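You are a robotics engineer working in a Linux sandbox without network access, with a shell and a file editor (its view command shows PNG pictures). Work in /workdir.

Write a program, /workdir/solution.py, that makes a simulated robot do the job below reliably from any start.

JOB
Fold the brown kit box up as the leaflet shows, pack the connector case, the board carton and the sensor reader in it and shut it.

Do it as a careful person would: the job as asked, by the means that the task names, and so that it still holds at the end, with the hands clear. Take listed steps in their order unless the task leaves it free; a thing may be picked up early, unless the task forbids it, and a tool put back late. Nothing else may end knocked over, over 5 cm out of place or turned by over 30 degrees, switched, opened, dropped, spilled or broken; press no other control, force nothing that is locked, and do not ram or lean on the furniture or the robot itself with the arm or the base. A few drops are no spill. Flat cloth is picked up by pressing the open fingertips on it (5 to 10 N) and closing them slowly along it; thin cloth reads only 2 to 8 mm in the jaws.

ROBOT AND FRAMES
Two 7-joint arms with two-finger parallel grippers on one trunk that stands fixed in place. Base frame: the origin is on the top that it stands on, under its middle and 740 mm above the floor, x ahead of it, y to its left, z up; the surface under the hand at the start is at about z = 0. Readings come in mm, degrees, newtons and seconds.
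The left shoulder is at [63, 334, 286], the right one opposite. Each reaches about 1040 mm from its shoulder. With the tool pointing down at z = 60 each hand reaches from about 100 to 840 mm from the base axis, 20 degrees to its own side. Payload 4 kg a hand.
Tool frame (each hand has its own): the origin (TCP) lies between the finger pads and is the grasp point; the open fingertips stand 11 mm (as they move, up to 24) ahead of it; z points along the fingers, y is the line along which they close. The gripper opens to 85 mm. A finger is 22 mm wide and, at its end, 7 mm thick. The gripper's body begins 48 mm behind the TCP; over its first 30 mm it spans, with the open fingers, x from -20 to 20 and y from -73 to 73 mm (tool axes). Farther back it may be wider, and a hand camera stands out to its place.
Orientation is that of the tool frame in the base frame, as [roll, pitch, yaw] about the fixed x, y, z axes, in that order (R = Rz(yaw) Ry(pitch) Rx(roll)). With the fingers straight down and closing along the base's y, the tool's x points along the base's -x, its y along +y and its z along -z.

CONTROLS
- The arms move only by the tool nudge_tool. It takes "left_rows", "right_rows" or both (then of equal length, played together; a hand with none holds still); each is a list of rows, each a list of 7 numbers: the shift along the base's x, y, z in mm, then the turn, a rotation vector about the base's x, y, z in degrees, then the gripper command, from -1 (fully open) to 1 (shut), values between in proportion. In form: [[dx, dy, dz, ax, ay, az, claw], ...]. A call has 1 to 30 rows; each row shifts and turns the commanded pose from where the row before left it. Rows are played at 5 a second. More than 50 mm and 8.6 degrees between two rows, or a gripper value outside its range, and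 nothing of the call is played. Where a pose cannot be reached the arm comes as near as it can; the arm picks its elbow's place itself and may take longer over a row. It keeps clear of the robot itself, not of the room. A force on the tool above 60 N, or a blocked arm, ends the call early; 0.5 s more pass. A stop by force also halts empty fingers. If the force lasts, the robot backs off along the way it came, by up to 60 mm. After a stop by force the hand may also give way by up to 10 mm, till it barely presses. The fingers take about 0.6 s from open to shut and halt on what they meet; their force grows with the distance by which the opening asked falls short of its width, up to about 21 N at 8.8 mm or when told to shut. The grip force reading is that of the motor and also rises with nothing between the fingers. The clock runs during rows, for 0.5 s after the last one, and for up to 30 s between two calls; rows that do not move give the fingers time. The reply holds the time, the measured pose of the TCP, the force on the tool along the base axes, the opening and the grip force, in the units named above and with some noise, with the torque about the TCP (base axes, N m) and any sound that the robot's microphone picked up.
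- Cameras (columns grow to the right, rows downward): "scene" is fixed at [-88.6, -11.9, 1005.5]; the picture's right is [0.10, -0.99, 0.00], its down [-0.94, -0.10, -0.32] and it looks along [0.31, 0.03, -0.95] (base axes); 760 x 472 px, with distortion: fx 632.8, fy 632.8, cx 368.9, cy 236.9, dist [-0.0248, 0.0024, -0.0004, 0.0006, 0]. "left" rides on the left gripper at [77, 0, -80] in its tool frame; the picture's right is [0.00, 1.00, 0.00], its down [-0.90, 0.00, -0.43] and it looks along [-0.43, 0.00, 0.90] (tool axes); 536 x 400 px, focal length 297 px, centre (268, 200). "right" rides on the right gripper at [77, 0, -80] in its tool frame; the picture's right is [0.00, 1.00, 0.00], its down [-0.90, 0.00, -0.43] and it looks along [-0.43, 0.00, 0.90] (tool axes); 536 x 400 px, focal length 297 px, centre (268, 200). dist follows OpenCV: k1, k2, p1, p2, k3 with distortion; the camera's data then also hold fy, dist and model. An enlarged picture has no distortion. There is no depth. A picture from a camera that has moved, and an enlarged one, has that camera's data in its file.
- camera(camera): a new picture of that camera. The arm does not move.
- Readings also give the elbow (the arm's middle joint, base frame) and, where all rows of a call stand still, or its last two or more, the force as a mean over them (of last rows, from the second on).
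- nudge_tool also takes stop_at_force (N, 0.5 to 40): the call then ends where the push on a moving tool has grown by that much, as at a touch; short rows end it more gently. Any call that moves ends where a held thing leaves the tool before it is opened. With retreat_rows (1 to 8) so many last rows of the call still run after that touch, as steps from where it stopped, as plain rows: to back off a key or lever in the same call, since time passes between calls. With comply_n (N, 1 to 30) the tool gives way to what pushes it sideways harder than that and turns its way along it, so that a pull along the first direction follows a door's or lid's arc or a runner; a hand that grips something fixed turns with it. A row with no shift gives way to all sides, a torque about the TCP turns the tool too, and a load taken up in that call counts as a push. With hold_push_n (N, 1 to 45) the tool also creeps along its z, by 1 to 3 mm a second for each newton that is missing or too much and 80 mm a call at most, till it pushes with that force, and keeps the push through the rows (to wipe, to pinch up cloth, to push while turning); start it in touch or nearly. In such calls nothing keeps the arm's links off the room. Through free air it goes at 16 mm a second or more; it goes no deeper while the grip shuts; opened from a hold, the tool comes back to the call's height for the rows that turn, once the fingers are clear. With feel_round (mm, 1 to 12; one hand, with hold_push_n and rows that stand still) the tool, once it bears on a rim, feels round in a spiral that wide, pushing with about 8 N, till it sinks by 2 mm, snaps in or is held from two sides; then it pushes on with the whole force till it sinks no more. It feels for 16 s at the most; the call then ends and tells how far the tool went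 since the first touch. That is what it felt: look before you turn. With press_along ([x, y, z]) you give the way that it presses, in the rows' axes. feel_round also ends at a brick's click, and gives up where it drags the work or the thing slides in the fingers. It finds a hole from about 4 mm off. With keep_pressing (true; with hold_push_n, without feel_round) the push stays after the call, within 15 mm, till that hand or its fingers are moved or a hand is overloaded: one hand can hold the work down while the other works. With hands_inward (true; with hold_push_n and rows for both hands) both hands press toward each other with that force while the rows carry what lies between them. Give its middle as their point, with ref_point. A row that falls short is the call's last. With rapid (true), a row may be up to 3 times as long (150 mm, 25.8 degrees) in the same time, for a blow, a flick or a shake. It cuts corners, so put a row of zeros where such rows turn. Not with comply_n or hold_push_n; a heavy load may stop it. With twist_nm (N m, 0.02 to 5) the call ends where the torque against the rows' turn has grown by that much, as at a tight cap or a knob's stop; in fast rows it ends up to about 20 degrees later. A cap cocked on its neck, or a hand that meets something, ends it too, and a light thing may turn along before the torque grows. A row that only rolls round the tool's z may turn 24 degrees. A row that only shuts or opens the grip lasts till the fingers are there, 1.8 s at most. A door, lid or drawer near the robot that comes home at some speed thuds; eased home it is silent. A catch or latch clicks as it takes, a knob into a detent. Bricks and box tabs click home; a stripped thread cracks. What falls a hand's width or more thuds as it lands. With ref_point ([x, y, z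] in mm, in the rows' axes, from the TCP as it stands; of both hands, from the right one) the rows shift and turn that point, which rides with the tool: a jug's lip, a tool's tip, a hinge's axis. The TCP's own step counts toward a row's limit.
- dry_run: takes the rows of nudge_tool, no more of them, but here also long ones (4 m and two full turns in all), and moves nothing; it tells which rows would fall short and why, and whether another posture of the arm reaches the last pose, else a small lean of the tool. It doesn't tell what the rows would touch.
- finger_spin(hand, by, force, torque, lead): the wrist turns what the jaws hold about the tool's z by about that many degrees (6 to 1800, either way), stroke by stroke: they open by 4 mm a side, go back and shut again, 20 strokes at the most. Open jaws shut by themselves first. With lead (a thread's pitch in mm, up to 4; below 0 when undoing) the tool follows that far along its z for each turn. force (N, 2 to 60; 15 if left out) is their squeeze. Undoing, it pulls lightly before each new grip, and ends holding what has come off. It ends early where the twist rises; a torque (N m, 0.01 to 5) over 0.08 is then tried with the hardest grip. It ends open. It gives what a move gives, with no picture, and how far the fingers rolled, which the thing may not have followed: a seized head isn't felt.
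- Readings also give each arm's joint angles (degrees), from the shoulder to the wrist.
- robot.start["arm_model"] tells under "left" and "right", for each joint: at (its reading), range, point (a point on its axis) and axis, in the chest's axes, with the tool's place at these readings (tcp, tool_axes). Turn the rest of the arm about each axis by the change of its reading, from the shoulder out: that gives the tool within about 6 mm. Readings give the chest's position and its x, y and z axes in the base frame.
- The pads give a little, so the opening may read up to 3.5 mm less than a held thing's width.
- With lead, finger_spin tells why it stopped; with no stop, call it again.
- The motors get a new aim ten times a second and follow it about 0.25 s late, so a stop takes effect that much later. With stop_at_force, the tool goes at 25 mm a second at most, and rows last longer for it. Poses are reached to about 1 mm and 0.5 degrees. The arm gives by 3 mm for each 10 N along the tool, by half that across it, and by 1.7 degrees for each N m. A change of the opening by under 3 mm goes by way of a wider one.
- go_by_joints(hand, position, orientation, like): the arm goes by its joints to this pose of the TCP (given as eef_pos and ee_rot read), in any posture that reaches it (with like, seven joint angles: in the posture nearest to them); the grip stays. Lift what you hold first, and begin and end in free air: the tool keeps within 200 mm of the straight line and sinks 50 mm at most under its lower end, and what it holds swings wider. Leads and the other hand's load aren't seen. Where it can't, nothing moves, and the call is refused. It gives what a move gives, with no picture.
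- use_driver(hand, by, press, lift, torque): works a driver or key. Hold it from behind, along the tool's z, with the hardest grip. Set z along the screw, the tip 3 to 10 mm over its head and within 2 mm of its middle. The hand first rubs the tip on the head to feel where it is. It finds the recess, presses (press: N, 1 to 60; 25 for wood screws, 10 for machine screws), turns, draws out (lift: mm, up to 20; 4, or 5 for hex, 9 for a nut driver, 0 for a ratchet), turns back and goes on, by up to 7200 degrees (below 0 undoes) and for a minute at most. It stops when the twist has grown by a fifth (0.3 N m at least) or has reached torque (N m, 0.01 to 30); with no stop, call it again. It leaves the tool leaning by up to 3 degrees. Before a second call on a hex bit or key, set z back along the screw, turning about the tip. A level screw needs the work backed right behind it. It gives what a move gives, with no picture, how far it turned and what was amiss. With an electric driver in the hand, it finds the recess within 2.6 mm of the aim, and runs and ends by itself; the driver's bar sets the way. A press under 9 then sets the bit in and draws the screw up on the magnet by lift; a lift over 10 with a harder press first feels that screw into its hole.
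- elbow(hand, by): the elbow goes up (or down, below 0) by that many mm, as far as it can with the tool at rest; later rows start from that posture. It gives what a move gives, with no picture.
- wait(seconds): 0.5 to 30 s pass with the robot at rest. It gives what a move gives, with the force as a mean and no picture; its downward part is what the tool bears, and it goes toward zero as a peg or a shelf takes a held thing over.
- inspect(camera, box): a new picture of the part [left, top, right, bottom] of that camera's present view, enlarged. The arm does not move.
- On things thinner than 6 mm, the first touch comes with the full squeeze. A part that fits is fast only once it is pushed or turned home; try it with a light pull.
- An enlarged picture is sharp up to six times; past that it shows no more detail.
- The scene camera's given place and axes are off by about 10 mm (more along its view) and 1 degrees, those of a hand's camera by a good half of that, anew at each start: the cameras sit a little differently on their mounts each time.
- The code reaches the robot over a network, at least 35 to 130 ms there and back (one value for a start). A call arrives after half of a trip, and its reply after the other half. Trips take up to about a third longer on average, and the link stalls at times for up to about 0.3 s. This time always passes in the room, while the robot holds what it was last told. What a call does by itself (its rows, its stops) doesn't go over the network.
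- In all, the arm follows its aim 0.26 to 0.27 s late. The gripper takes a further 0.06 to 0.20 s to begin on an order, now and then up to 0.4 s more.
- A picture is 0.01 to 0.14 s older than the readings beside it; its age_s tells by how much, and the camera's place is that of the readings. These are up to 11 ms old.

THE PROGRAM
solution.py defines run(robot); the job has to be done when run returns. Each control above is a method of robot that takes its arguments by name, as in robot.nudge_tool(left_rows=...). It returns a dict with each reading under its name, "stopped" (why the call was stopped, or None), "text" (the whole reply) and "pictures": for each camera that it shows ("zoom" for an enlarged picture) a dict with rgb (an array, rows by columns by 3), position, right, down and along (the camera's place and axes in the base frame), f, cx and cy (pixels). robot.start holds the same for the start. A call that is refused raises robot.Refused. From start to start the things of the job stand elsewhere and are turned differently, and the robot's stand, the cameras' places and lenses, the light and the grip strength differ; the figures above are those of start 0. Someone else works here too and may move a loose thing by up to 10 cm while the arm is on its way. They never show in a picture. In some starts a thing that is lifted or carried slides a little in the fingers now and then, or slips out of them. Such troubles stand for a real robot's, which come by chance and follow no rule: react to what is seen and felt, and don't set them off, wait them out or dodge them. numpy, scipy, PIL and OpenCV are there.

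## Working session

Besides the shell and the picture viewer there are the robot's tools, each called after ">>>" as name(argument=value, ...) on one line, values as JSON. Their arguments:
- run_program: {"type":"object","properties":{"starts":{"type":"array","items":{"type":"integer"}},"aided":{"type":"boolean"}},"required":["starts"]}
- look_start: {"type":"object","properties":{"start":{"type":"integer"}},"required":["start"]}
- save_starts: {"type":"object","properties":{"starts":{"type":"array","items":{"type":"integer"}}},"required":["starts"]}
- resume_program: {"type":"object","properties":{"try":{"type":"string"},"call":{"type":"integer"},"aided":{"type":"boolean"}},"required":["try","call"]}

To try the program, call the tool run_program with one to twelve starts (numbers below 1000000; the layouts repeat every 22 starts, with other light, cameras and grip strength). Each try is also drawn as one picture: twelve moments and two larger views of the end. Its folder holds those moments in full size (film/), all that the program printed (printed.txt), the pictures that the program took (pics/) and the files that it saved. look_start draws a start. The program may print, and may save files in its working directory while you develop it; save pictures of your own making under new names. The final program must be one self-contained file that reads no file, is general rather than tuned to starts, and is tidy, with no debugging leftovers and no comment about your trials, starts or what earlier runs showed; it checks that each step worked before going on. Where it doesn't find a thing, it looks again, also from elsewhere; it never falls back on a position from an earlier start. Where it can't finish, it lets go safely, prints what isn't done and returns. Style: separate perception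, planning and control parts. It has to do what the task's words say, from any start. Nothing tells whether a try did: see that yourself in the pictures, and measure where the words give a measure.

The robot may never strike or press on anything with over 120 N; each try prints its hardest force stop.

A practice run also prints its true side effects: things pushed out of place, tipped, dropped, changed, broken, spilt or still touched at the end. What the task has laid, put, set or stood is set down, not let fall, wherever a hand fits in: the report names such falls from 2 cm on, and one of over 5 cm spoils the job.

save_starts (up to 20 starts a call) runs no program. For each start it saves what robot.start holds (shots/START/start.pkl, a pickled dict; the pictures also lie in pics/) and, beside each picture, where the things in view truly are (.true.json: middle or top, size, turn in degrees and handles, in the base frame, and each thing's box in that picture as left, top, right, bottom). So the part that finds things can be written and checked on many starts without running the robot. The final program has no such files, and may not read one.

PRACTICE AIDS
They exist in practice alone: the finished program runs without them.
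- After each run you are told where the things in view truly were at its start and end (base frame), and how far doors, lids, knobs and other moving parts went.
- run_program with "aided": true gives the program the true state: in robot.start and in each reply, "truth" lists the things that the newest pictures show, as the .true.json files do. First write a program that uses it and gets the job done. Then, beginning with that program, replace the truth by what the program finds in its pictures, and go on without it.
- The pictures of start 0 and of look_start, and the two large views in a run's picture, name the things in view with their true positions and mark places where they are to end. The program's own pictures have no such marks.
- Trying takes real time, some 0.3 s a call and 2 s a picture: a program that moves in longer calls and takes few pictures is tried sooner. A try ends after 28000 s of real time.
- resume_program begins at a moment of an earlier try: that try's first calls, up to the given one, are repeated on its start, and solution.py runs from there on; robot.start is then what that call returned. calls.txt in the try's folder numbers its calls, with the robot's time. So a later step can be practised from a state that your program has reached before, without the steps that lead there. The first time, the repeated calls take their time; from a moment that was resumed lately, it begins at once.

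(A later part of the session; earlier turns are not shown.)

```bash
cd /workdir; cat fin/c_arm.py fin/d_plan.py fin/e_rig.py
```

```text
# --------------------------------------------------------------------------
# Planning
# --------------------------------------------------------------------------

UPPER_ARM, FOREARM, WRIST = 421.0, 314.0, 310.0
LAMP_DIRECTION, LAMP_UNDERSIDE, LAMP_LEAN = heading(-42), 455.0, 0.18  # a panel over the bench's right end
LAMP_FROM_BENCH_END = 764.0  # along that direction, from the point of the left end that is abreast of the robot
TURNING_PLACES = [(270, 140), (200, 60), (330, 230)]  # for the left hand; mirrored for the right


def spheres_at(pose):
    """The gripper as spheres (x, y, z, radius)."""
    w, tip = pose.w, finger_length(pose.w)
    spheres = [(0, 0, -58, 22), (0, 0, -95, 42), (-22, 0, -105, 36), (77, 0, -92, 24), (52, 0, -108, 24)]
    for s in (-1, 1):
        spheres += [(0, s * (w / 2 + 3), tip - 11, 12), (0, s * (w / 2 + 5), tip - 28, 12),
                    (0, s * (w / 2 + 16), -22, 17), (0, s * (33 + 0.25 * w), -43, 20),
                    (0, s * (42 + 0.1 * w), -62, 21), (0, s * 25, -72, 23)]
    spheres = np.array(spheres, float)
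    return np.column_stack([pose.p + spheres[:, :3] @ pose.R.T, spheres[:, 3]])


def chain(a, b, radius, count):
    return np.column_stack([np.linspace(a, b, count), np.full(count, float(radius))])


def gap(a, b):
    """Smallest distance between two sets of spheres."""
    distance = np.linalg.norm(a[:, None, :3] - b[None, :, :3], axis=2)
    return float((distance - a[:, 3:] - b[:, 3]).min())


class Arm:
    """Kinematics of one arm; like the controller, it follows the tool with the least joint motion."""

    def __init__(self, model, chest):
        self.q0 = np.array(model["at"], float)
        self.points = np.array(model["point"], float) + chest
        self.axes = np.array([unit(a) for a in model["axis"]])
        self.tcp = np.array(model["tcp"], float) + chest
        self.tool = np.array(model["tool_axes"], float).T
        self.limits = np.array(model["range"], float)
        self.shoulder = self.points[1]
        self.column = chain(self.points[0] * [1, 1, 0], self.shoulder, 52, 7)

    def forward(self, q):
        R, t = np.eye(3), np.zeros(3)
        points, axes = np.empty((7, 3)), np.empty((7, 3))
        for i in range(7):
            points[i], axes[i] = R @ self.points[i] + t, R @ self.axes[i]
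            step = turn(axes[i] * (q[i] - self.q0[i]))
            t, R = step @ (t - points[i]) + points[i], step @ R
        return R @ self.tcp + t, R @ self.tool, points, axes

    def follow(self, q, pose, rounds=10, mobility=1.0):
        """Joint angles at a pose near that of q, or None."""
        for _ in range(rounds):
            p, R, points, axes = self.forward(q)
            error = np.r_[pose.p - p, 300 * cv2.Rodrigues(pose.R @ R.T)[0][:, 0]]
            if np.abs(error).max() < 0.5:
                return q
            J = np.vstack([np.cross(axes, p - points).T, 300 * axes.T]) * mobility
            step = mobility * (J.T @ np.linalg.solve(J @ J.T + 25 * np.eye(6), error))
            q = q + np.degrees(step * min(1.0, 0.4 / np.abs(step).max()))
        return None

    def posture(self, pose, elbow_limit):
        """Joint angles at a pose with the elbow up, but no farther than that toward the lamp; or None."""
        wrist = pose.p - WRIST * pose.R[:, 2] - self.shoulder
        span, side = np.linalg.norm(wrist), self.axes[0, 2]
        if not 200 < span < UPPER_ARM + FOREARM - 5:
            return None
        inner = np.degrees(np.arccos((UPPER_ARM ** 2 + span ** 2 - FOREARM ** 2) / (2 * UPPER_ARM * span)))
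        q2 = np.degrees(np.arccos(wrist[2] / span)) - inner
        q4 = np.degrees(np.arccos((span ** 2 - UPPER_ARM ** 2 - FOREARM ** 2) / (2 * UPPER_ARM * FOREARM)))
        cam, lean = cam_and_lean(pose.R)
        seed = np.array([side * azimuth(wrist), q2, 0, q4, 0, 180 - q2 - q4 + lean @ unit(wrist[:2]),
                         side * wrap(cam - azimuth(wrist))])
        q = self.follow(seed, pose, 30, np.array([1, 1, 0.6, 1, 1, 1, 2]))
        for _ in range(12):
            if q is None or self.forward(q)[2][3] @ LAMP_DIRECTION < elbow_limit:
                break
            q = self.follow(q + [0, 0, 7, 0, 0, 0, 0], pose, 30, np.array([1, 1, 0, 1, 1, 1, 2]))
        return q

    def slack(self, q):
        """Degrees left to the nearest joint limit."""
        return float(np.minimum(q - self.limits[:, 0], self.limits[:, 1] - q).min())

    def spheres(self, q, w):
        p, R, points, _ = self.forward(q)
        return np.vstack([spheres_at(Pose(p, R, w)), chain(p - 135 * R[:, 2], points[5], 47, 6),
                          chain(points[5], points[3], 52, 7), chain(points[3], points[1], 55, 8)[:-2]])

    def ease(self, point, room=285.0):
        """The least lean (base axes) that keeps the wrist that far from the shoulder with the fingertips at point."""
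        away = np.asarray(point, float)[:2] - self.shoulder[:2]
        return unit(away) * np.degrees(np.arcsin(np.clip((room - np.linalg.norm(away)) / 334, 0, 0.8)))


def between(a, b, t):
    return Pose(a.p + t * (b.p - a.p), turn(t * turn_vector(b.R @ a.R.T)) @ a.R, a.w + t * (b.w - a.w))


def subdivide(starts, ways, step, max_turn=8.0):
    """One pose a row for each hand; the hands reach their n-th waypoints together."""
    rows = {hand: [] for hand in ways}
    last = dict(starts)
    for i in range(max(len(way) for way in ways.values())):
        goal = {hand: way[min(i, len(way) - 1)] for hand, way in ways.items()}
        size = max(max(np.linalg.norm(goal[h].p - last[h].p) / step,
                       np.linalg.norm(turn_vector(goal[h].R @ last[h].R.T)) / max_turn) for h in ways)
        count = max(1, int(np.ceil(size - 1e-6)))
        for hand in ways:
            rows[hand] += [between(last[hand], goal[hand], (k + 1) / count) for k in range(count)]
        last.update(goal)
    return rows


Forecast = namedtuple("Forecast", "slack clearance q")


class Room:
    """The two arms and what they have to keep clear of."""

    def __init__(self, start):
        chest = np.array(start["chest position"], float)
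        self.arms = {hand: Arm(start["arm_model"][hand], chest) for hand in HANDS}
        self.post = np.vstack([chain([0, 0, 10], [0, 0, 70], 47, 3), chain([-10, 0, 92], [42, 0, 92], 30, 4),
                               chain([0, 0, 120], [-70, 0, 800], 26, 22)])
        self.leaflet, self.bench_end = Frame(370, 0, 0), 510.0  # as cramped as can be, until they are seen
        self.box = np.zeros((1, 3))  # points along its edges

    def lamp_distance(self):
        return LAMP_FROM_BENCH_END + self.bench_end * LAMP_DIRECTION[1]

    def posture(self, hand, pose, spare=0.0):
        return self.arms[hand].posture(pose, min(self.lamp_distance() - 125, 320) - spare)

    def body(self, q, widths):
        return np.vstack([self.post] + [part for hand, arm in self.arms.items()
                                        for part in (arm.column, arm.spheres(q[hand], widths[hand]))])

    def off_leaflet(self, points):
        u, v, z = self.leaflet.local(points).T
        across, up = polar(1.0, LEAFLET_LEAN)
        return np.maximum(z * up - u * across, np.abs(v) - LEAFLET_HALF_WIDTH - 10)

    def clearance(self, hand, body):
        """Distance of an arm from all that stands still."""
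        above = body[:, 2] - LAMP_UNDERSIDE
        short = self.lamp_distance() - body[:, :3] @ LAMP_DIRECTION
        lamp = np.where(above > 0, short - LAMP_LEAN * above, np.hypot(np.maximum(short, 0), above))
        return min((np.minimum(lamp, self.off_leaflet(body[:, :3])) - body[:, 3]).min(), gap(body, self.post),
                   gap(body, self.arms[other(hand)].column), gap(body[:-13], self.arms[hand].column))

    def forecast(self, rows, q, widths, floor=-np.inf):
        """Least joint slack and clearance along rows of poses, and the joint angles at their end."""
        q = dict(q)
        bodies = {hand: self.arms[hand].spheres(q[hand], widths[hand]) for hand in HANDS}
        slack = clearance = np.inf
        for i in range(len(next(iter(rows.values())))):
            for hand, poses in rows.items():
                arm = self.arms[hand]
                q[hand] = arm.follow(q[hand], poses[i])
                if q[hand] is None:
                    return Forecast(-np.inf, -np.inf, None)
                bodies[hand] = arm.spheres(q[hand], poses[i].w)
                slack = min(slack, arm.slack(q[hand]))
                clearance = min(clearance, self.clearance(hand, bodies[hand]))
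            clearance = min(clearance, gap(bodies[LEFT], bodies[RIGHT]))
            if min(slack, clearance) < floor:
                break
        return Forecast(slack, clearance, q)


def flying_height(points, hand, *poses):
    """For the fingertips to pass over these points anywhere from the hand's own side to the poses."""
    side = 1 if hand == LEFT else -1
    inmost = min([60.0] + [side * pose.p[1] for pose in poses]) - 70
    return points[side * points[:, 1] > inmost, 2].max(initial=43.0) + 15


def route(room, q, starts, goals, widths, heights, spare):
    """Joint moves (hand, pose, angles), one arm at a time, that take the hands to their goals with room to spare."""
    arms, stops, detours, sweeps = room.arms, {}, {}, {}
    for hand in HANDS:
        stops[hand, "start"] = starts[hand], q[hand]
        detours[hand] = [[]]
        goal = goals.get(hand, starts[hand])
        stops[hand, "goal"] = goal, room.posture(hand, goal, spare) if hand in goals else q[hand]
        for k, (x, y) in enumerate(TURNING_PLACES):
            place = np.array([x, y if hand == LEFT else -y, heights[hand] + 50])
            for name, pose in (("out", starts[hand]), ("in", goal)):
                via = Pose(place, tool_axes(cam_and_lean(pose.R)[0], arms[hand].ease(place)), pose.w)
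                stops[hand, (name, k)] = via, room.posture(hand, via)
            detours[hand] += [[("out", k)], [("in", k)], [("out", k), ("in", k)]]

    def sweep(hand, a, b):
        if (hand, a, b) not in sweeps:
            qa, qb = stops[hand, a][1], stops[hand, b][1]
            if qa is None or qb is None or arms[hand].slack(qb) < 1 and b != "goal":
                sweeps[hand, a, b] = -np.inf, []
            else:
                count = int(np.abs((qb - qa) * [1, 1, 1, 1, 0.5, 0.7, 0.3]).max() / 4) + 2
                bodies = [arms[hand].spheres(angles, widths[hand]) for angles in np.linspace(qa, qb, count)]
                sweeps[hand, a, b] = min(min(room.clearance(hand, body),
                                             (body[:, 2] - body[:, 3]).min() - heights[hand] + 30) for body in bodies[1:]), bodies
        return sweeps[hand, a, b]

    plans = []
    for first in goals:
        second = other(first)
        for a, b in itertools.product(detours[first], detours[second] if second in goals else [[]]):
            a = [(first, name) for name in a + ["goal"]]
            b = [(second, name) for name in b + ["goal"]] if second in goals else []
            plans += [a + b] + ([a[:-1] + b + a[-1:]] if len(a) > 1 and b else [])
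    best = -np.inf, None
    for plan in sorted(plans, key=len):
        at, score = {hand: "start" for hand in HANDS}, np.inf
        for hand, name in plan:
            own, bodies = sweep(hand, at[hand], name)
            score = min(score, own)
            if score > best[0]:
                still = arms[other(hand)].spheres(stops[other(hand), at[other(hand)]][1], widths[other(hand)])
                score = min([score] + [gap(body, still) for body in bodies[1:]])
            if score <= best[0]:
                break
            at[hand] = name
        else:
            best = score + 1, plan
            if score > 6:
                break
    if best[0] < -3:
        raise Fault("no free way for the hands")
    return [(hand, *stops[hand, name]) for hand, name in best[1]]



RESTS = {LEFT: Pose(np.array([290.0, 290.0, 210.0]), tool_axes(0), FULL_OPENING),
         RIGHT: Pose(np.array([235.0, -245.0, 185.0]), tool_axes(-45), FULL_OPENING)}


def lookout(room, hand, now, target):
    """A pose on the hand's own side, turned as little as may be, from which its camera sees the target above the fingers."""
    p, cam = target * [1, 1, 0] + [0, 115 if hand == LEFT else -115, 180], cam_and_lean(now.R)[0]
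    for turned in (0, 30, -30, 60, -60):
        lean = np.zeros(2)
        for _ in range(4):
            R = tool_axes(cam + turned, lean)
            lean = lean + np.degrees(R @ unit([-0.22, 0, 1]) - unit(target - p - R @ [77, 0, -80]))[:2]
            lean *= min(1.0, 13 / np.linalg.norm(lean))
        pose = Pose(p, tool_axes(cam + turned, lean), now.w)
        q = room.posture(hand, pose)
        if q is not None and room.arms[hand].slack(q) > 4 and abs(q[6]) < 160:
            break
    return pose


FOLDING_PLACE, PACKING_PLACE = Frame(232, -30, 0), Frame(240, -75, 0)  # where both hands reach every crease
WING_U, WING_V = 102.6, 160.0
Carry = namedtuple("Carry", "frames grips spare")  # grips: the camera side and the added lean of each hand


def clamp(room, frame, grips, clear, height):
    """Both hands with their shut fingers that far from the wings' edges, hardly leaning across those."""
    poses = {}
    for hand, s in ((LEFT, -1), (RIGHT, 1)):
        cam, extra = grips[hand]
        point = (s * (WING_U + PAD_HALF_WIDTH + clear), WING_V, height)
        lean = room.arms[hand].ease(frame.world(point)) @ frame.axes[:2, :2]
        poses[hand] = frame.tip(point, cam, (s * np.clip(s * lean[0], -5, 2), np.clip(lean[1] + extra, -20, 20)))
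    return poses


def carry_frames(room, start, goal, lead):
    """The blank's way, shifted lead times as fast as it is turned, and drawn back wherever it would meet the leaflet."""
    frames = []
    for t in np.linspace(0, 1, 17)[1:]:
        frame = Frame(*start.toward(goal, min(1.0, lead * t)).centre[:2], start.toward(goal, t).yaw)
        over = room.leaflet.local(frame.world(BLANK_CORNERS))[:, 0].max() + 8
        frames.append(Frame(*(frame.centre - max(over, 0) * room.leaflet.axes[:, 0])[:2], frame.yaw))
    return frames


def plan_carry(room, start, goal):
    """How to slide the blank between both hands."""
    best = -3.0, None
    for left, extra, lead, spare, right in itertools.product((0, 180), (0, 12), (1.0, 1.3, 1.7), (0, 60), (0, 180)):
        frames, grips = carry_frames(room, start, goal, lead), {LEFT: (left, 0), RIGHT: (right, extra)}
        first = clamp(room, start, grips, 8, 55)
        q = {hand: room.posture(hand, first[hand], spare) for hand in HANDS}
        if any(angles is None for angles in q.values()):
            continue
        way = [clamp(room, start, grips, 8, 0)] + [clamp(room, frame, grips, 0, 0) for frame in frames]
        rows = subdivide(first, {hand: [poses[hand] for poses in way] for hand in HANDS}, 39.0)
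        slack, clearance, _ = room.forecast(rows, q, dict.fromkeys(HANDS, 0.0), best[0] / 3)
        if min(3 * slack, clearance) > best[0] + 0.5:
            best = min(3 * slack, clearance), Carry(frames, grips, spare)
        if best[0] > 7:
            break
    if best[1] is None:
        raise Fault("no way to slide the blank")
    return best[1]


def off_blank(frames, point):
    """How far a point on the bench is from the flat blank in any of these places."""
    return min(-cv2.pointPolygonTest(np.float32(panel.outline), tuple(frame.local(point)[:2].tolist()), True)
               for frame in frames for panel in PANELS.values())


def spare_room(place, way, point):
    """How far a point is from all that the blank and the fingers need at their working place and on the way there."""
    fingers = [np.linalg.norm(frame.world((s * (WING_U + 18), WING_V, 0))[:2] - point[:2]) - 20 for frame in way for s in (-1, 1)]
    return min([off_blank([place], point) - 42] + fingers + [off_blank([frame], point) - 6 for frame in way[1:]])


def item_spheres(name, frame, z=0.0):
    width, length = np.array(ITEMS[name]) / 2 - 6
    points = [(u, v, z + 9.5) for u in np.linspace(-width, width, 4) for v in np.linspace(-length, length, 7)]
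    return np.column_stack([frame.world(points), np.full(len(points), 8.0)])


def box_spheres(frame, angles):
    points = Shape(frame, angles).points[::2]
    return np.column_stack([points, np.zeros(len(points))])


GRIP_HEIGHT, OVER_WALL = 4.0, 49.0  # of the fingertips over an item's underside; of that over the bench
PARKING = [Frame(x, y, 90) for x, y in ((322, 278), (322, 355), (325, -245), (240, 285), (240, 360), (245, -245))]
SLOTS = {"connector case": (-42.0, 3.0), "board carton": (34.0, 3.0), "sensor reader": (-8.0, 6.0)}
PITCHES = [0] + [sign * pitch for pitch in (4, 9, 14, 20, 27, 36, 45) for sign in (1, -1)]
Grip = namedtuple("Grip", "hand cam pitch width spare")  # cam in the item's axes; pitch leans the wrist to the camera side
Stage = namedtuple("Stage", "frame z")


def slot(box, name):
    return Frame(*box.world((*SLOTS[name], 0))[:2], box.yaw)


def approach_opening(grip):
    return min(grip.width + 16, FULL_OPENING)


def holding(grip, stage, w):
    """The hand's pose with the item at that stage."""
    lean = grip.pitch * heading(grip.cam)[:2]
    return stage.frame.tip((0, 0, stage.z + GRIP_HEIGHT), grip.cam, lean, grip.width)._replace(w=w)


def alike(a, b, distance, angle):
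    """Whether an item lies much the same in two frames."""
    return np.linalg.norm(a.centre - b.centre) < distance and abs(wrap(a.yaw - b.yaw, 180)) < angle


def free_parking(room, name, place, way, others):
    """Places on the bench where an item is out of the way."""
    return [frame for frame in PARKING if gap(item_spheres(name, frame), others) > 14
            and all(spare_room(place, way, point) > 8 and room.off_leaflet(point[None]) > 14
                    for point in item_spheres(name, frame)[::3, :3])]


def low_ways(grip, start, goal, box):
    """Ways for an item, the lower ones first; from behind the raised lid they lead round its far edge."""
    ways, middle = [], start.toward(goal, 0.5)
    wide = Frame(280, np.clip(middle.centre[1], -150, 150), middle.yaw)  # away from the shoulders
    for z in (10.0, 26.0, OVER_WALL):
        ways += [[Stage(frame, z) for frame in frames] for frames in ((start, goal), (start, wide, goal))]
    for u, z in ((122, OVER_WALL), (117, OVER_WALL), (122, 62.0), (122, 80.0)):
        beside = [Frame(*box.world((*at, 0))[:2], box.yaw - grip.cam) for at in ((u - 25, 265), (u, 200), (u, 30))]
        ways.append([Stage(start, OVER_WALL)] + [Stage(frame, z) for frame in beside] + [Stage(goal, OVER_WALL)])
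    return ways


def high_ways(grip, start, goal, box):
    return [[Stage(start, 150.0), Stage(goal, 150.0)]]


def grip_options(room, name, start, goals, hands, cams, failed):
    """Pairs of a grip and an end stage, the plainest first; grips that have failed come later."""
    options = []
    for hand, cam, pitch, goal in itertools.product(hands, cams, PITCHES, goals):
        for spare, about in itertools.product((15, 80, 150) if hand == RIGHT else (0,), (0, 180)):
            grip = Grip(hand, cam, pitch, ITEMS[name][0 if cam % 180 else 1], spare)
            end = Frame(*goal.frame.centre[:2], goal.frame.yaw + about)
            cost = (abs(pitch) + spare / 15 + 8 * (cam % 180 == 0) + 15 * failed.count(grip) + 40 * (hand != nearer_hand(start.frame))
                    + 2 * np.linalg.norm(room.arms[hand].ease(end.centre)) + start.frame.apart(end, 70) / 12)
            options.append((cost, grip, Stage(end, goal.z)))
    return [option[1:] for option in sorted(options, key=lambda option: option[0])]


def nearer_hand(frame):
    return LEFT if frame.centre[1] > 0 else RIGHT


def plan_move(room, name, start, options, box, things):
    """The first grip of the options, with its stages, that takes an item from the start to the end; or None."""
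    resting, postures = {hand: room.posture(hand, RESTS[hand]) for hand in HANDS}, {}

    def above(grip, stage):
        pose = holding(grip, stage, approach_opening(grip))
        return raised(pose, flying_height(things, grip.hand, pose) + 10)

    def passes(grip, q, stages):
        rows = subdivide({grip.hand: above(grip, stages[0])}, {grip.hand: [holding(grip, stage, grip.width) for stage in stages]}, 35.0)
        slack, clearance, _ = room.forecast(rows, {**resting, grip.hand: q}, dict.fromkeys(HANDS, FULL_OPENING), 2)
        return slack > 2 and clearance > 2

    def posture_over(grip, stage):
        """Joint angles for the hand over that stage, if it can also go down to it."""
        key = grip, *stage.frame.centre, stage.frame.yaw
        if key not in postures:
            body = spheres_at(holding(grip, stage, approach_opening(grip)))
            free = gap(body[:5], things) > 3 and (stage.z > 0 or gap(body, things[things[:, 2] > 6]) > -3)
            q = room.posture(grip.hand, above(grip, stage), grip.spare) if free else None
            postures[key] = q if q is not None and passes(grip, q, [stage]) else None
        return postures[key]

    def unhindered(grip, stages):
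        for a, b in zip(stages, stages[1:]):
            for t in np.linspace(0, 1, int(a.frame.apart(b.frame, 70) / 12) + 2):
                stage = Stage(a.frame.toward(b.frame, t), a.z + t * (b.z - a.z))
                item = item_spheres(name, *stage)
                if (room.off_leaflet(item[:, :3]).min() < 12 or gap(item, room.post) < 8
                        or gap(np.vstack([item, spheres_at(holding(grip, stage, grip.width))]), things) < 3):
                    return False
        return True

    for ways, (grip, end) in itertools.product((low_ways, high_ways), options):
        q = posture_over(grip, start)
        if q is not None and posture_over(grip, end) is not None:
            for way in ways(grip, start.frame, end.frame, box):
                if unhindered(grip, way) and passes(grip, q, [start] + way + [end]):
                    return grip, [start] + way + [end]
    return None


# --------------------------------------------------------------------------
# Control
# --------------------------------------------------------------------------

def claw(opening):
    return float(np.clip(1 - 2 * opening / FULL_OPENING, -1, 1))


class Rig:
    """Moves the hands along waypoints and keeps track of what they were last told."""

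    def __init__(self, robot, room):
        self.robot, self.room, self.reply, self.sounds = robot, room, robot.start, []
        self.aim = {hand: self.measured(hand) for hand in HANDS}
        self.sag = {hand: np.zeros(3) for hand in HANDS}  # from the controller's aim to ours

    def measured(self, hand):
        R = Rotation.from_euler("xyz", self.reply[hand + "_ee_rot"], degrees=True).as_matrix()
        width = float(np.clip(self.reply[hand + "_width"], 0, FULL_OPENING))
        return Pose(np.array(self.reply[hand + "_eef_pos"], float), R, width)

    def force(self, hand):
        return np.array(self.reply[hand + "_ft_force"], float)

    def joints(self):
        return {hand: np.array(self.reply[hand + "_joint angles"], float) for hand in HANDS}

    def widths(self):
        return {hand: self.measured(hand).w for hand in HANDS}

    def call(self, name, **arguments):
        try:
            reply = getattr(self.robot, name)(**arguments)
        except self.robot.Refused as refusal:
            raise Fault(f"{name} was refused: {refusal}") from refusal
        if "left_eef_pos" in reply:
            self.reply = reply
        self.sounds += [line for line in reply["text"].splitlines() if "heard" in line]
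        return reply

    def view(self, hand):
        picture = self.call("camera", camera=hand)["pictures"][hand]
        return View(hand, picture, self.room.body(self.joints(), self.widths()))

    def trim(self, *hands):
        """Count the next rows from where the hands truly are, which makes up for the arms' sag."""
        for hand in hands:
            self.sag[hand] = self.sag[hand] + self.measured(hand).p - self.aim[hand].p
            self.aim[hand] = self.measured(hand)._replace(w=self.aim[hand].w)

    def restart(self):
        """After a stop the controller aims at where the hands are."""
        for hand in HANDS:
            pose = self.measured(hand)
            self.aim[hand] = Pose(pose.p + self.sag[hand], pose.R, self.aim[hand].w)

    def go(self, ways, step=39.0, settle=0, **options):
        """Play waypoints (a pose or a list of them for each hand), step mm a row, then settle rows at rest."""
        ways = {hand: [way] if isinstance(way, Pose) else list(way) for hand, way in ways.items()}
        rows = subdivide({hand: self.aim[hand] for hand in ways}, ways, step)
        self.play({hand: poses + poses[-1:] * settle for hand, poses in rows.items()}, **options)

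    def play(self, rows, carrying=False, **options):
        """Card that brushes both fingers counts as a held thing, so its leaving only matters when carrying."""
        while rows:
            steps = {}
            for hand, poses in rows.items():
                poses = [self.aim[hand]] + poses[:MAX_ROWS]
                steps[hand + "_rows"] = [[*map(float, b.p - a.p), *map(float, turn_vector(b.R @ a.R.T)), claw(b.w)]
                                         for a, b in zip(poses, poses[1:])]
            reply = self.call("nudge_tool", **steps, **options)
            self.aim.update({hand: poses[:MAX_ROWS][-1] for hand, poses in rows.items()})
            if reply["stopped"] or "out of reach" in reply["text"]:
                self.restart()
                row = re.search(r"row (\d+)", reply["stopped"] or "")
                if carrying or not row or "left the tool" not in reply["stopped"]:
                    raise Fault(reply["stopped"] or "a pose was out of reach")
                done = min(int(row.group(1)), len(next(iter(rows.values())))) - 1
                first = subdivide(self.aim, {hand: [poses[done]] for hand, poses in rows.items()}, 20.0)
                rows = {hand: first[hand] + poses[done + 1:] for hand, poses in rows.items()}
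            else:
                rows = {hand: poses[MAX_ROWS:] for hand, poses in rows.items() if poses[MAX_ROWS:]}

    def press(self, hand, force):
        """Press down with a hand and keep that up until it moves again."""
        still = [[0.0] * 6 + [claw(self.aim[hand].w)]] * 5
        self.call("nudge_tool", **{hand + "_rows": still}, hold_push_n=force, press_along=[0, 0, -1], keep_pressing=True)

    def swing(self, hand, pose, q):
        """Move one arm by its joints."""
        self.call("go_by_joints", hand=hand, position=[float(a) for a in pose.p], like=[float(a) for a in q],
                  orientation=[float(a) for a in Rotation.from_matrix(pose.R).as_euler("xyz", degrees=True)])
        self.aim[hand], self.sag[hand] = pose._replace(w=self.aim[hand].w), np.zeros(3)
        if self.reply["stopped"]:
            self.restart()
            raise Fault(self.reply["stopped"])

    def fly(self, goals, spare=0.0, lowest=0.0):
        """Take the hands through free air to the goals, the right elbow by spare mm more off the lamp."""
        room = self.room
        heights = {hand: max(lowest, flying_height(room.box, hand, self.aim[hand], goals.get(hand, self.aim[hand]))) for hand in HANDS}

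        def aloft(hand, pose):
            return raised(pose, max(0.0, heights[hand] + 24 - pose.p[2]))
        up = {hand: aloft(hand, self.aim[hand]) for hand in goals}
        above = {hand: aloft(hand, goal) for hand, goal in goals.items()}
        postures = {hand: room.posture(hand, pose, spare) for hand, pose in above.items()}
        if any(q is None for q in postures.values()):
            raise Fault("a pose is out of reach")
        rows = subdivide(self.aim, {hand: [up[hand], above[hand], goals[hand]] for hand in goals}, 39.0)
        slack, clearance, q = room.forecast(rows, self.joints(), self.widths(), 2)
        if slack > 2 and clearance > 5 and all(np.abs(q[h] - postures[h])[[0, 2]].max() < 6 for h in goals):
            return self.play({hand: poses + poses[-1:] for hand, poses in rows.items()})
        if any(up[hand].p[2] > self.aim[hand].p[2] + 2 for hand in goals):
            self.go(up)
        widths = {hand: max(self.aim[hand].w, goals.get(hand, self.aim[hand]).w) for hand in HANDS}
        for hand, pose, q in route(room, self.joints(), self.aim, above, widths, heights, spare):
            self.swing(hand, pose, q)
        self.go(goals, settle=1)

    def lift(self, *hands, by=45.0):
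        self.go({hand: [raised(self.aim[hand], 9), raised(self.aim[hand], by)] for hand in hands}, 20)

    def lower(self, hand, goal, opening):
        """Take what a hand holds down till it bears, a little past the goal at the most, and let go of it there."""
        try:
            self.go({hand: raised(goal, -4)}, 5, carrying=True, stop_at_force=4)
        except Fault:
            pass
        self.go({hand: self.aim[hand]._replace(w=opening)}, settle=3)
```

```bash
cd /workdir; cat fin/f_skills.py fin/g_job.py
```

```text
Hold = namedtuple("Hold", "at cam lean")  # where a hand presses the card down, in the box's axes
Crease = namedtuple("Crease", "hand along cam lean radii angle hold")  # along: at the lift and at the end of the bend
Ear = namedtuple("Ear", "hand cam bias hold")

CREASES = {  # card keeps little more than half of a bend, so each is bent far past its place
    "far side": Crease(RIGHT, (-20, -40), 180, (2, 0), (0.76, 0.76), 164, Hold((-40, 20), 180, (-6, 12))),
    "near side": Crease(RIGHT, (32, 42), 0, (0, 0), (0.76, 0.76), 164, Hold((40, 10), 0, (14, 12))),
    "far wing": Crease(LEFT, (160, 160), 180, (0, 8), (0.76, 1.2), 166, Hold((-45, 115), 0, (-8, -8))),
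    "near wing": Crease(LEFT, (-160, -160), 180, (0, -8), (0.76, 1.2), 166, Hold((45, 140), -45, (15, 0))),
    "flap": Crease(LEFT, (-20, -20), 90, (8, 0), (0.76, 0.76), 112, Hold((-30, 110), -45, (0, -10)))}
ON_INNER_WALL = Hold((50, -120), -45, (15, 0))
EARS = {"far front ear": Ear(RIGHT, -45, 0, Hold((0, 120), 135, (8, 8))),
        "near front ear": Ear(LEFT, -135, 0, ON_INNER_WALL),
        "near back ear": Ear(LEFT, -25, -8, ON_INNER_WALL),
        "far back ear": Ear(LEFT, 45, 0, ON_INNER_WALL)}
ROLL_V = -53.5  # the middle of the rolled front wall


class Folder:
    """The hands' work on the box as it was last seen; confirm(hand) raises a Fault if it has moved since."""

    def __init__(self, rig, box, angles, confirm):
        self.rig, self.box, self.angles, self.confirm = rig, box, angles, confirm

    def holding(self, hold, height):
        return self.box.tip((*hold.at, height), hold.cam, hold.lean)

    def hover(self, poses, spare=0.0):
        self.rig.fly(poses, spare)
        self.confirm(list(poses))

    def engage(self, hand, hold, way, force, spare=0.0):
        """Bring a hand down its way of three poses, and the other one onto the card, which it then presses down."""
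        rig, holder = self.rig, other(hand)
        self.hover({holder: self.holding(hold, 55), hand: way[0]}, spare)
        rig.go({holder: self.holding(hold, 9), hand: way[1]}, 20, 1)
        rig.trim(*HANDS)
        if rig.force(holder)[2] > 6:
            raise Fault("the holding hand came down on something")
        rig.go({holder: self.holding(hold, 3 - force / 2.3), hand: way[2]}, 5, 1)
        rig.press(holder, force)

    def slide(self, carry):
        """Clamp the blank by the edges of its wings and slide it."""
        rig = self.rig

        def poses(frame, clear, height):
            return clamp(rig.room, frame, carry.grips, clear, height)
        self.hover(poses(self.box, 8, 55), carry.spare)
        rig.go(poses(self.box, 8, 8), 20, 1)
        rig.trim(*HANDS)
        rig.go(poses(self.box, 8, 0), 3)
        rig.go(poses(self.box, -4.5, 0), 3, 1)
        if (rig.force(RIGHT) - rig.force(LEFT)) @ self.box.axes[:, 0] < 4:
            raise Fault("the blank is not between the hands")
        way = [poses(frame, -4.5, 0.5) for frame in carry.frames]
        rig.go({hand: [pair[hand] for pair in way] for hand in HANDS}, 15, 1)
        rig.go(poses(carry.frames[-1], 6, 1), 4)
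        rig.lift(*HANDS)

    def crease(self, name):
        """Lift a panel by pushing on its free edge, and bend it over."""
        rig, box, panel, how = self.rig, self.box, PANELS[name], CREASES[name]
        out, across, hand = heading(panel.out), heading(panel.out + 90), how.hand
        outline = np.array(panel.outline)
        hinge = panel.hinge @ out[:2]
        length, width = (outline @ out[:2]).max() - hinge, np.ptp(outline @ across[:2])
        shift, preload, sink = 0.0, 6.0, 1.5

        def finger(reach, height, along=how.along[0]):
            return box.tip(out * (hinge + shift + reach + PAD_HALF_WIDTH) + across * along + UP * height, how.cam, how.lean)

        def over(a):
            radius = length * np.interp(a, (125, 160), how.radii)
            return finger(polar(radius, a)[0] + polar(CREASE_Z, a)[1],
                          polar(min(radius, length), a)[1] + CREASE_Z - polar(CREASE_Z, a)[0], np.interp(a, (60, 100), how.along))
        self.engage(hand, how.hold, [finger(length + 7, z) for z in (55, 6, -1)], 30)
        if self.angles[name] < 12:
            reach = length - 4
            for _ in range(4):
                rig.go({hand: finger(reach, -sink)}, 4, 1)
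                missing = 4.0 * width / length - rig.force(hand) @ box.axes @ out
                if missing < 1.5:
                    break
                reach -= np.clip(missing / 1.8, 1, 4)
                sink += np.clip(rig.measured(hand).p[2] - finger(reach, 0).p[2], 0, 2)
            else:
                raise Fault("the finger met no edge")
            preload = (rig.measured(hand).p - rig.aim[hand].p) @ box.axes @ out
            shift = reach + preload - length + 0.5
            rig.go({hand: [finger(polar(length, a)[0] - preload, 1 - sink + polar(0.9 * length, a)[1]) for a in range(5, 30, 5)]
                    + [finger(length + 2, polar(0.9 * length, 25)[1] - 6), finger(length + 3, 0.5 - sink / 2)]}, 6)
        low = polar(length, 8)[1] + sink / 2
        rig.go({hand: [finger(polar(length, a)[0] - preload * np.interp(a, (8, 60), (0.95, 0.2)), polar(length, a)[1] - low)
                       for a in (8, 13, 20, 28, 36, 44, 52, 60)]}, 6)
        if self.angles[name] < 45 and rig.force(hand) @ box.axes @ out < 0.8:
            raise Fault("the edge slipped off the finger")
        rig.go({hand: [over(a) for a in np.linspace(70, how.angle, 7)]}, 6)
        for _ in range(3):
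            high = rig.measured(hand).p[2] - over(how.angle).p[2]
            if high < 1 or rig.force(hand)[2] > 35:
                break
            rig.go({hand: raised(rig.aim[hand], -min(1.3 * high, 7))}, 4)
        rig.go({hand: [rig.aim[hand]] * 4 + [over(a) for a in np.linspace(how.angle, 65, 6)[1:]]}, 12)
        rig.lift(*HANDS)

    def ear(self, name):
        """Sweep an ear round its upright hinge, low down and leaning away from it."""
        rig, how = self.rig, EARS[name]
        s, t, R = SIDES[name.split()[0]], ENDS[name.split()[1]], tool_axes(how.cam)

        def finger(a, height=5.0, off=0.0):
            cos, sin = polar(1.0, a)
            along, normal = np.array([-s * sin, t * cos, 0]), np.array([s * cos, t * sin, 0])
            support = PAD_HALF_WIDTH * abs(normal @ R[:, 0]) + PAD_THICKNESS * abs(normal @ R[:, 1])
            point = [s * 78, t * SIDE_V, height] + np.interp(a, (0, 90), (35, 31)) * along + (CREASE_Z + support + off) * normal
            return self.box.tip(point, how.cam, (np.interp(a, (-10, 15), (0, 7)) * normal + how.bias * along)[:2])
        first = np.clip(self.angles[name] + 4, -55, -35)
        self.engage(how.hand, how.hold, [finger(first, z, 9) for z in (55, 9, 5)], 22, 20)
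        rig.go({how.hand: [finger(a) for a in np.linspace(first, 70, 9)]}, 9)
        rig.go({how.hand: [finger(a) for a in np.linspace(70, 155, 8)[1:]]}, 8, 3, stop_at_force=15)
        rig.go({how.hand: [finger(130), finger(95), finger(65), finger(65, 58)]}, 18)
        rig.lift(other(how.hand))

    def stand(self, name):
        """Push a side that has sunk back upright."""
        s = SIDES[name.split()[0]]

        def finger(u, height):
            return self.box.tip((s * u, 25, height), s * 45)
        self.engage(LEFT, ON_INNER_WALL, [finger(106, 58), finger(106, 33), finger(100, 33)], 22)
        self.rig.go({LEFT: finger(89.4, 33)}, 4)
        self.rig.go({LEFT: [finger(100, 33), finger(100, 58)]}, 20)
        self.rig.lift(RIGHT)

    def roll_front(self):
        """Raise the front wall by its side edge, roll the inner wall over the ears, and seat its tabs."""
        rig, box = self.rig, self.box

        def beside(a, off, z=0.0):
            reach, height = polar(68, a)
            return box.tip((71.2 + PAD_HALF_WIDTH + off, -BASE_V - reach, height + z), 0)

        def astride(v, z, w=42.0):
            """v is the place of the inner finger's pad."""
            return box.tip((0, v - w / 2, z), 0, (np.interp(v, (-130, -60), (16, 6)), 0), w)

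        def wall(a):
            reach, height = polar(68, a)
            return astride(-BASE_V - reach - 8, height)

        def roof(a):
            reach, height = polar(33, a)
            return astride(-BASE_V + reach - polar(8, a)[1], 42.5 + height)
        self.engage(RIGHT, Hold((-3, 20), 90, (10, 31)), [beside(0, 8, 55), beside(0, 8, 6), beside(0, 6, -1)], 28, 50)
        rig.go({RIGHT: beside(0, -5, -1)}, 4, 1)
        rig.go({RIGHT: [beside(a, -5, -1) for a in (*range(5, 45, 5), 50, 60, 70, 80)]}, 8)
        rig.go({RIGHT: [beside(70, -4), beside(60, 10)]}, 15)
        rig.go({RIGHT: [beside(60, 10, 20), astride(-BASE_V - 88, 80), astride(-BASE_V - 88, 28)]}, 25, 1)
        rig.trim(RIGHT)
        rig.go({RIGHT: [wall(a) for a in range(30, 91, 15)]}, 10)
        rig.go({RIGHT: [roof(a) for a in range(75, -1, -15)]}, 6)
        rig.go({RIGHT: [astride(-24.5, 30, 39), astride(-24.5, 7, 39)]}, 5, 1)
        rig.go({RIGHT: [self.pinching(box, 7, w, -59 + max(w, 11) / 2) for w in (32, 26, 21, 16, 11, 6, 0)]}, 4, 2)
        rig.sounds.clear()
        for z in (4, 1, -2, -5):
            rig.go({RIGHT: self.pinching(box, z, 0)}, 3, 1)
        rig.go({RIGHT: self.pinching(box, 3, 0)}, 3, 1)
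        rig.go({RIGHT: self.pinching(box, 4, 26)}, 5, 3)
        rig.lift(*HANDS, by=70)

    @staticmethod
    def pinching(box, height, w, v=ROLL_V):
        return box.tip((0, v, height), 0, (6, 0), w)

    def drag(self, goal):
        """Pinch the rolled front wall and draw the box to the goal."""
        rig = self.rig
        rig.fly({LEFT: RESTS[LEFT]})
        self.hover({RIGHT: self.pinching(self.box, 58, 26)}, 30)
        rig.go({RIGHT: self.pinching(self.box, 22, 26)}, 12, 1)
        rig.trim(RIGHT)
        rig.go({RIGHT: self.pinching(self.box, 22, 0)}, 5, 3)
        if rig.measured(RIGHT).w < 4:
            raise Fault("the front wall is not in the fingers")
        rig.go({RIGHT: self.pinching(goal, 22, 0)}, 12, 1)
        rig.go({RIGHT: self.pinching(goal, 22, 26)}, 5, 3)
        rig.lift(RIGHT)

    def back_wall(self):
        """Raise the lid by a wing, then push it from behind till the back wall stands against the ears."""
        rig, box, hinge = self.rig, self.box, np.array([0, BASE_V, CREASE_Z])

        def on_wing(a, w, height=9.0):
            pose, R = tip_pose((LID_U, 158, height), tool_axes(90, (0, 27)), w), turn([a, 0, 0])
            return box.place(Pose(hinge + R @ (pose.p - hinge), R @ pose.R, w))

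        def behind(a):
            lean = np.interp(a, (30, 90), (8, 0)), np.interp(a, (30, 120), (0, 8))
            if a <= 90:
                v, z = polar(143.6, a)
                v, z = v + 1.5 - np.interp(a, (70, 90), (35, 0)) * np.tan(np.radians(lean[1])), max(z - 35, 12)
            else:
                v, z = np.add(polar(68, a), polar(1.5, a - 90)) + [0, 40.5]
            return box.tip((0, BASE_V + v + PAD_HALF_WIDTH, z - 3), 90, lean)
        hold, start = Hold((0, 0), -90, (13, -24)), box.tip((0, 234, 95), 90, (8, 0))
        if self.angles["back wall"] + self.angles["lid"] < 10:
            self.engage(LEFT, hold, [on_wing(0, 26, z) for z in (55, 9, 9)], 20)
            rig.go({LEFT: on_wing(0, 0)}, 5, 1)
            rig.go({LEFT: [on_wing(a, 0) for a in range(6, 48, 6)]}, 12)
            rig.go({LEFT: [on_wing(30, 0), on_wing(18, 0), on_wing(18, 26), on_wing(18, 26, 50)]}, 20)
            rig.go({LEFT: [start, raised(start, -83)]})
            rig.trim(LEFT)
        else:
            self.engage(LEFT, hold, [start, raised(start, -83), raised(start, -83)], 20)
        rig.go({LEFT: [behind(a) for a in range(12, 103, 10)]}, 12, 2)
        rig.go({LEFT: [behind(a) for a in range(90, 30, -10)] + [raised(start, -50)]}, 25)
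        rig.lift(RIGHT, by=60)

    def corner(self, v, z, cam, across, tilt, w, toward, side=0):
        """The pose whose fingertip corner farthest toward (v, z) lies at v, z; side picks the finger on that side in v."""
        R = turn([-tilt, 0, 0]) @ tool_axes(cam, (across, 0))
        ys = [s * y for s in (-1, 1) if side * s * R[1, 1] >= 0 for y in (w / 2, w / 2 + PAD_THICKNESS)]
        corners = np.array([(x, y, finger_length(w)) for x in (-PAD_HALF_WIDTH, PAD_HALF_WIDTH) for y in ys]) @ R.T
        best = corners[np.argmax(corners[:, 1:] @ toward)]
        return self.box.place(Pose(np.array([-corners[:, 0].mean(), v - best[1], z - best[2]]), R, w))

    def shut(self):
        """The left hand leads the lid down and backs the box, while the right one tucks the flap in."""
        rig, span = self.rig, 62.0

        def edge(v, z, tilt=-20):
            return self.corner(v, z, -90, 13, tilt, 0, (1, -1))

        def behind(a):
            if a <= 60:
                v, z = polar(143.6, a)
                return self.corner(BASE_V + v - 10, z - 22, 0, 16, 38, span, (-1, 0), -1)
            v, z = polar(np.interp(a, (60, 90), (118, 94)), a)
            return self.corner(BASE_V + v + 1.5, z + 1.5, 0, 14, 40, span, (-1, 0), -1)

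        def on_lid(a):
            (v, z), (out, rise) = polar(55, 90 + a), polar(1.5, a)
            return self.corner(BASE_V + v + out, 40.5 + z + rise, 0, 12, 42, span, (-out, -rise), -1)

        def fork(a, off=0.0):
            """One finger behind the back wall, the other on the lid."""
            tilt = np.interp(a, (52, 90), (42, 14))
            v, (cos, sin) = 59.0 - polar(span, tilt)[0], polar(1.0, a)
            return self.corner(v, 40.5 + ((BASE_V - v) * cos + 1.5 + off) / sin, 0, 12, tilt, span, (0.3, -1), -1)
        rear = self.box.local(Shape(self.box, self.angles).points)[:, 1].max()
        ready = self.corner(max(rear + 14, 175), 45, 0, 16, 38, span, (-1, 0), -1)
        self.hover({RIGHT: edge(-45, 68), LEFT: raised(ready, 80)}, 45)
        rig.go({RIGHT: edge(-45, 53), LEFT: ready}, 20, 1)
        rig.trim(*HANDS)
        rig.go({RIGHT: edge(-45, 39)}, 5)
        rig.press(RIGHT, 25)
        rig.go({LEFT: [behind(a) for a in range(30, 91, 10)]}, 12)
        rig.go({LEFT: [on_lid(a) for a in (10, 20, 30, 40, 46)] + [fork(52)]}, 8, 1)
        if rig.force(LEFT)[2] > 6:
            raise Fault("a wing caught on a side")
        rig.go({RIGHT: raised(rig.aim[RIGHT], 14)}, 5)
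        rig.go({RIGHT: [edge(-64, 60), edge(-64, 113), edge(-43, 113), edge(-43, 104)]}, 20, 1)
        rig.trim(RIGHT)
        for a, z, tilt in ((53, 97, -20), (56, 86, -20), (60, 76, -20), (65, 66, -18), (71, 55, -15), (77, 45, -12)):
            rig.go({RIGHT: edge(-43, z, tilt), LEFT: fork(a, 0.5)}, 4)
        rig.go({LEFT: fork(80)}, 3)
        rig.go({RIGHT: edge(-53, 46, -12)}, 3)
        rig.go({LEFT: fork(87)}, 3, 1)
        rig.go({RIGHT: [edge(-53, 65, -12), edge(-36, 65, -25)]}, 15)
        rig.go({RIGHT: edge(-36, 44, -25)}, 5, 1)
        rig.lift(LEFT, by=50)
        rig.lift(RIGHT, by=50)


def move_item(rig, grip, stages):
    """From above the first stage, pick an item up and set it down, by touch, at the last."""
    hand, wide, tight = grip.hand, approach_opening(grip), grip.width - 12
    rig.go({hand: raised(holding(grip, stages[0], wide), 22)}, 25, 1)
    rig.trim(hand)
    rig.go({hand: holding(grip, stages[0], wide)}, 8, 1, stop_at_force=12)
    rig.go({hand: holding(grip, stages[0], tight)}, settle=3)
    if abs(rig.measured(hand).w - grip.width + 1.5) > 4.5:
        raise Fault("the item is not in the fingers")
    rig.go({hand: [holding(grip, stage, tight) for stage in stages[1:-1]]}, 20, 1, carrying=True)
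    if rig.measured(hand).w < grip.width - 7:
        raise Fault("the item slipped out")
    rig.trim(hand)
    rig.lower(hand, holding(grip, stages[-1], tight), grip.width + 6)
    rig.lift(hand, by=60)


# --------------------------------------------------------------------------
# The job
# --------------------------------------------------------------------------

SURVEY = [((180, 180), 8), ((-90, 90), 0), ((0, 0), 0)]  # the camera side of each hand, and their lean
BASE_MIDDLE, LID_MIDDLE = (0, 0, 0), (0, 120, 0)


class Job:
    def __init__(self, robot):
        self.room, self.sight = Room(robot.start), Sight()
        self.rig = Rig(robot, self.room)
        self.packed, self.failed_grips = [], []

    # Looking

    def views(self, hands):
        return self.sight.adjusted([self.rig.view(hand) for hand in hands])

    def survey(self):
        views = []
        for cams, lean in SURVEY:
            self.rig.fly({hand: Pose(np.array([250.0, y, 290.0]), tool_axes(cam, (lean, 0)), FULL_OPENING)
                          for hand, y, cam in zip(HANDS, (170, -110), cams)}, lowest=260)
            views += [self.rig.view(hand) for hand in HANDS]
        self.sight.survey(self.sight.adjusted(views))
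        leaflet, _ = find_leaflet(views)
        self.room.leaflet = Frame(*leaflet.world((-3, 0, 0))[:2], leaflet.yaw)
        self.room.bench_end = find_bench_end(views) or self.room.bench_end

    def look(self, target, changed=()):
        """Look at a point in the base frame with both hands."""
        rig = self.rig
        rig.fly({hand: lookout(self.room, hand, rig.aim[hand], target) for hand in HANDS})
        self.sight.follow(self.views(HANDS), changed)
        self.room.box = Shape(self.sight.box, self.sight.angles).points

    def confirm(self, hands):
        if self.sight.has_moved(self.views(hands)):
            raise Fault("the box has been moved")

    def folder(self):
        return Folder(self.rig, self.sight.box, self.sight.angles, self.confirm)

    # Trying

    def withdraw(self):
        """Let go, low down, of whatever a hand holds, and lift both hands."""
        rig = self.rig
        for hand in HANDS:
            pose = rig.measured(hand)
            if pose.w > rig.aim[hand].w + 3:
                rig.lower(hand, rig.aim[hand]._replace(p=pose.p * [1, 1, 0] + [0, 0, 30]), min(pose.w + 12, FULL_OPENING))
        low = [hand for hand in HANDS if rig.aim[hand].p[2] < 150]
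        if low:
            rig.lift(*low, by=50)

    def achieve(self, what, done, action, tries=4):
        """Repeat an action, which ends with a look, till what is seen is as it should be."""
        for _ in range(tries):
            if done():
                return
            action()
        if not done():
            raise Fault(what)

    def attempt(self, motion, *arguments):
        try:
            motion(*arguments)
        except Fault as fault:
            print("Trying again:", fault)
            self.withdraw()
            return False
        return True

    # The items

    def obstacles(self, name):
        sight = self.sight
        return np.vstack([box_spheres(sight.box, sight.angles)] + [
            item_spheres(each, frame) for each, frame in sight.items.items() if each != name and frame])

    def carry(self, name, goals, hands, cams):
        """Move an item to one of the goals, if there is a way, after a last look from above it."""
        rig, sight = self.rig, self.sight
        start = Stage(sight.items[name], sight.floor(sight.items[name].centre))
        options = grip_options(self.room, name, start, goals, hands, cams, self.failed_grips)
        plan = plan_move(self.room, name, start, options, sight.box, self.obstacles(name))
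        if plan is None:
            return False
        grip, stages = plan

        def motion():
            above = raised(holding(grip, stages[0], approach_opening(grip)), 70)
            rig.fly({grip.hand: above, other(grip.hand): RESTS[other(grip.hand)]}, grip.spare)
            sight.follow_item(self.views([grip.hand]), name)
            frame = sight.items[name]
            if frame is None or not alike(frame, stages[0].frame, 10, 10):
                raise Fault(f"the {name} has been moved")
            frame = Frame(*frame.centre[:2], stages[0].frame.yaw + wrap(frame.yaw - stages[0].frame.yaw, 180))
            move_item(rig, grip, [stage._replace(frame=frame) for stage in stages[:2]] + stages[2:])
            sight.items[name] = stages[-1].frame
            sight.follow_item(self.views([grip.hand]), name)
        if not self.attempt(motion):
            self.failed_grips.append(grip)
        return True

    def park(self, name, way=(), own_side=False):
        frame = self.sight.items[name]
        hands = [nearer_hand(frame)] if own_side else HANDS
        places = [Stage(place, 0.0) for place in free_parking(self.room, name, FOLDING_PLACE, way, self.obstacles(name))
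                  if nearer_hand(place) in hands and not alike(place, frame, 15, 15)]
        return self.carry(name, places, hands, (90, -90, 0, 180))

    def hindering(self, way):
        return [name for name, frame in self.sight.items.items() if name not in self.packed
                and min(spare_room(FOLDING_PLACE, way, point) for point in item_spheres(name, frame)[::3, :3]) < 6]

    def line_up(self, way):
        """While the blank is flat, lay the items where they are easy to pack from, the farthest first."""
        for name in sorted(ITEMS, key=lambda name: -np.linalg.norm(self.sight.items[name].centre)):
            if not any(alike(self.sight.items[name], place, 30, 90) for place in PARKING[:3]):
                self.park(name, way, own_side=True)

    def clear(self, way=()):
        """Move the items that lie where the blank or the fingers have to go."""
        def action():
            if not any(self.park(name, way) for name in self.hindering(way)):
                raise Fault("an item is in the way and out of reach")
        self.achieve("an item is in the way", lambda: not self.hindering(way), action, 8)

    def is_packed(self, name):
        return alike(self.sight.items[name], slot(self.sight.box, name), 12, 15)

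    def pack(self, name):
        def action():
            cams = (0, 180) if name == "sensor reader" else (90, -90)  # the last one goes between the others, held by its ends
            if not (self.carry(name, [Stage(slot(self.sight.box, name), CARD)], HANDS, cams) or self.park(name)):
                raise Fault(f"the {name} is out of reach")
            self.look(self.sight.box.centre)
        self.achieve(f"the {name} is not packed", lambda: self.is_packed(name), action, 6)
        self.packed.append(name)

    # The box

    def bring(self, place):
        """Slide the box to a working place: by its wings while they are flat, later by its front wall."""
        def action():
            if self.sight.angles["inner wall"] > 60:
                self.attempt(self.folder().drag, place)
            else:
                carry = plan_carry(self.room, self.sight.box, place)
                self.clear([self.sight.box] + carry.frames)
                self.attempt(self.folder().slide, carry)
            self.look(place.world((0, 45, 0)))
        self.achieve("the box is not at its working place", lambda: self.sight.box.apart(place, 100) < 14, action)

    def fold(self, least, place, target, skill, *arguments):
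        """Use a skill till each of some panels stands at its least angle."""
        def action():
            self.bring(place)
            self.clear()
            self.attempt(skill, self.folder(), *arguments)
            self.look(self.sight.box.world(target), least)
        self.achieve(f"not folded: {', '.join(least)}",
                     lambda: all(self.sight.angles[name] >= angle for name, angle in least.items()), action)

    def do(self):
        rig = self.rig
        rig.go({hand: pose._replace(p=np.array([min(pose.p[0], x), pose.p[1], max(pose.p[2], 290)]))
                for (hand, pose), x in zip(rig.aim.items(), (400, 290))})
        self.survey()
        self.line_up([self.sight.box] + plan_carry(self.room, self.sight.box, FOLDING_PLACE).frames)
        for side in ("far side", "near side"):
            self.fold({side: 80}, FOLDING_PLACE, BASE_MIDDLE, Folder.crease, side)
        for ear in EARS:
            self.fold({ear: 72}, FOLDING_PLACE, BASE_MIDDLE, Folder.ear, ear)
        for side in ("far side", "near side"):
            self.fold({side: 85}, FOLDING_PLACE, BASE_MIDDLE, Folder.stand, side)
        self.fold({"front wall": 82, "inner wall": 75}, FOLDING_PLACE, BASE_MIDDLE, Folder.roll_front)
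        for name, angle in (("far wing", 84), ("flap", 35), ("near wing", 84)):
            self.fold({name: angle}, PACKING_PLACE, LID_MIDDLE, Folder.crease, name)
        self.fold({"back wall": 28}, PACKING_PLACE, BASE_MIDDLE, Folder.back_wall)
        for name in ITEMS:
            self.pack(name)
        self.fold({"back wall": 80, "lid": 85}, PACKING_PLACE, BASE_MIDDLE, Folder.shut)


def run(robot):
    job = Job(robot)
    try:
        job.do()
    except Fault as fault:
        print("Not done:", fault)
        job.withdraw()
```

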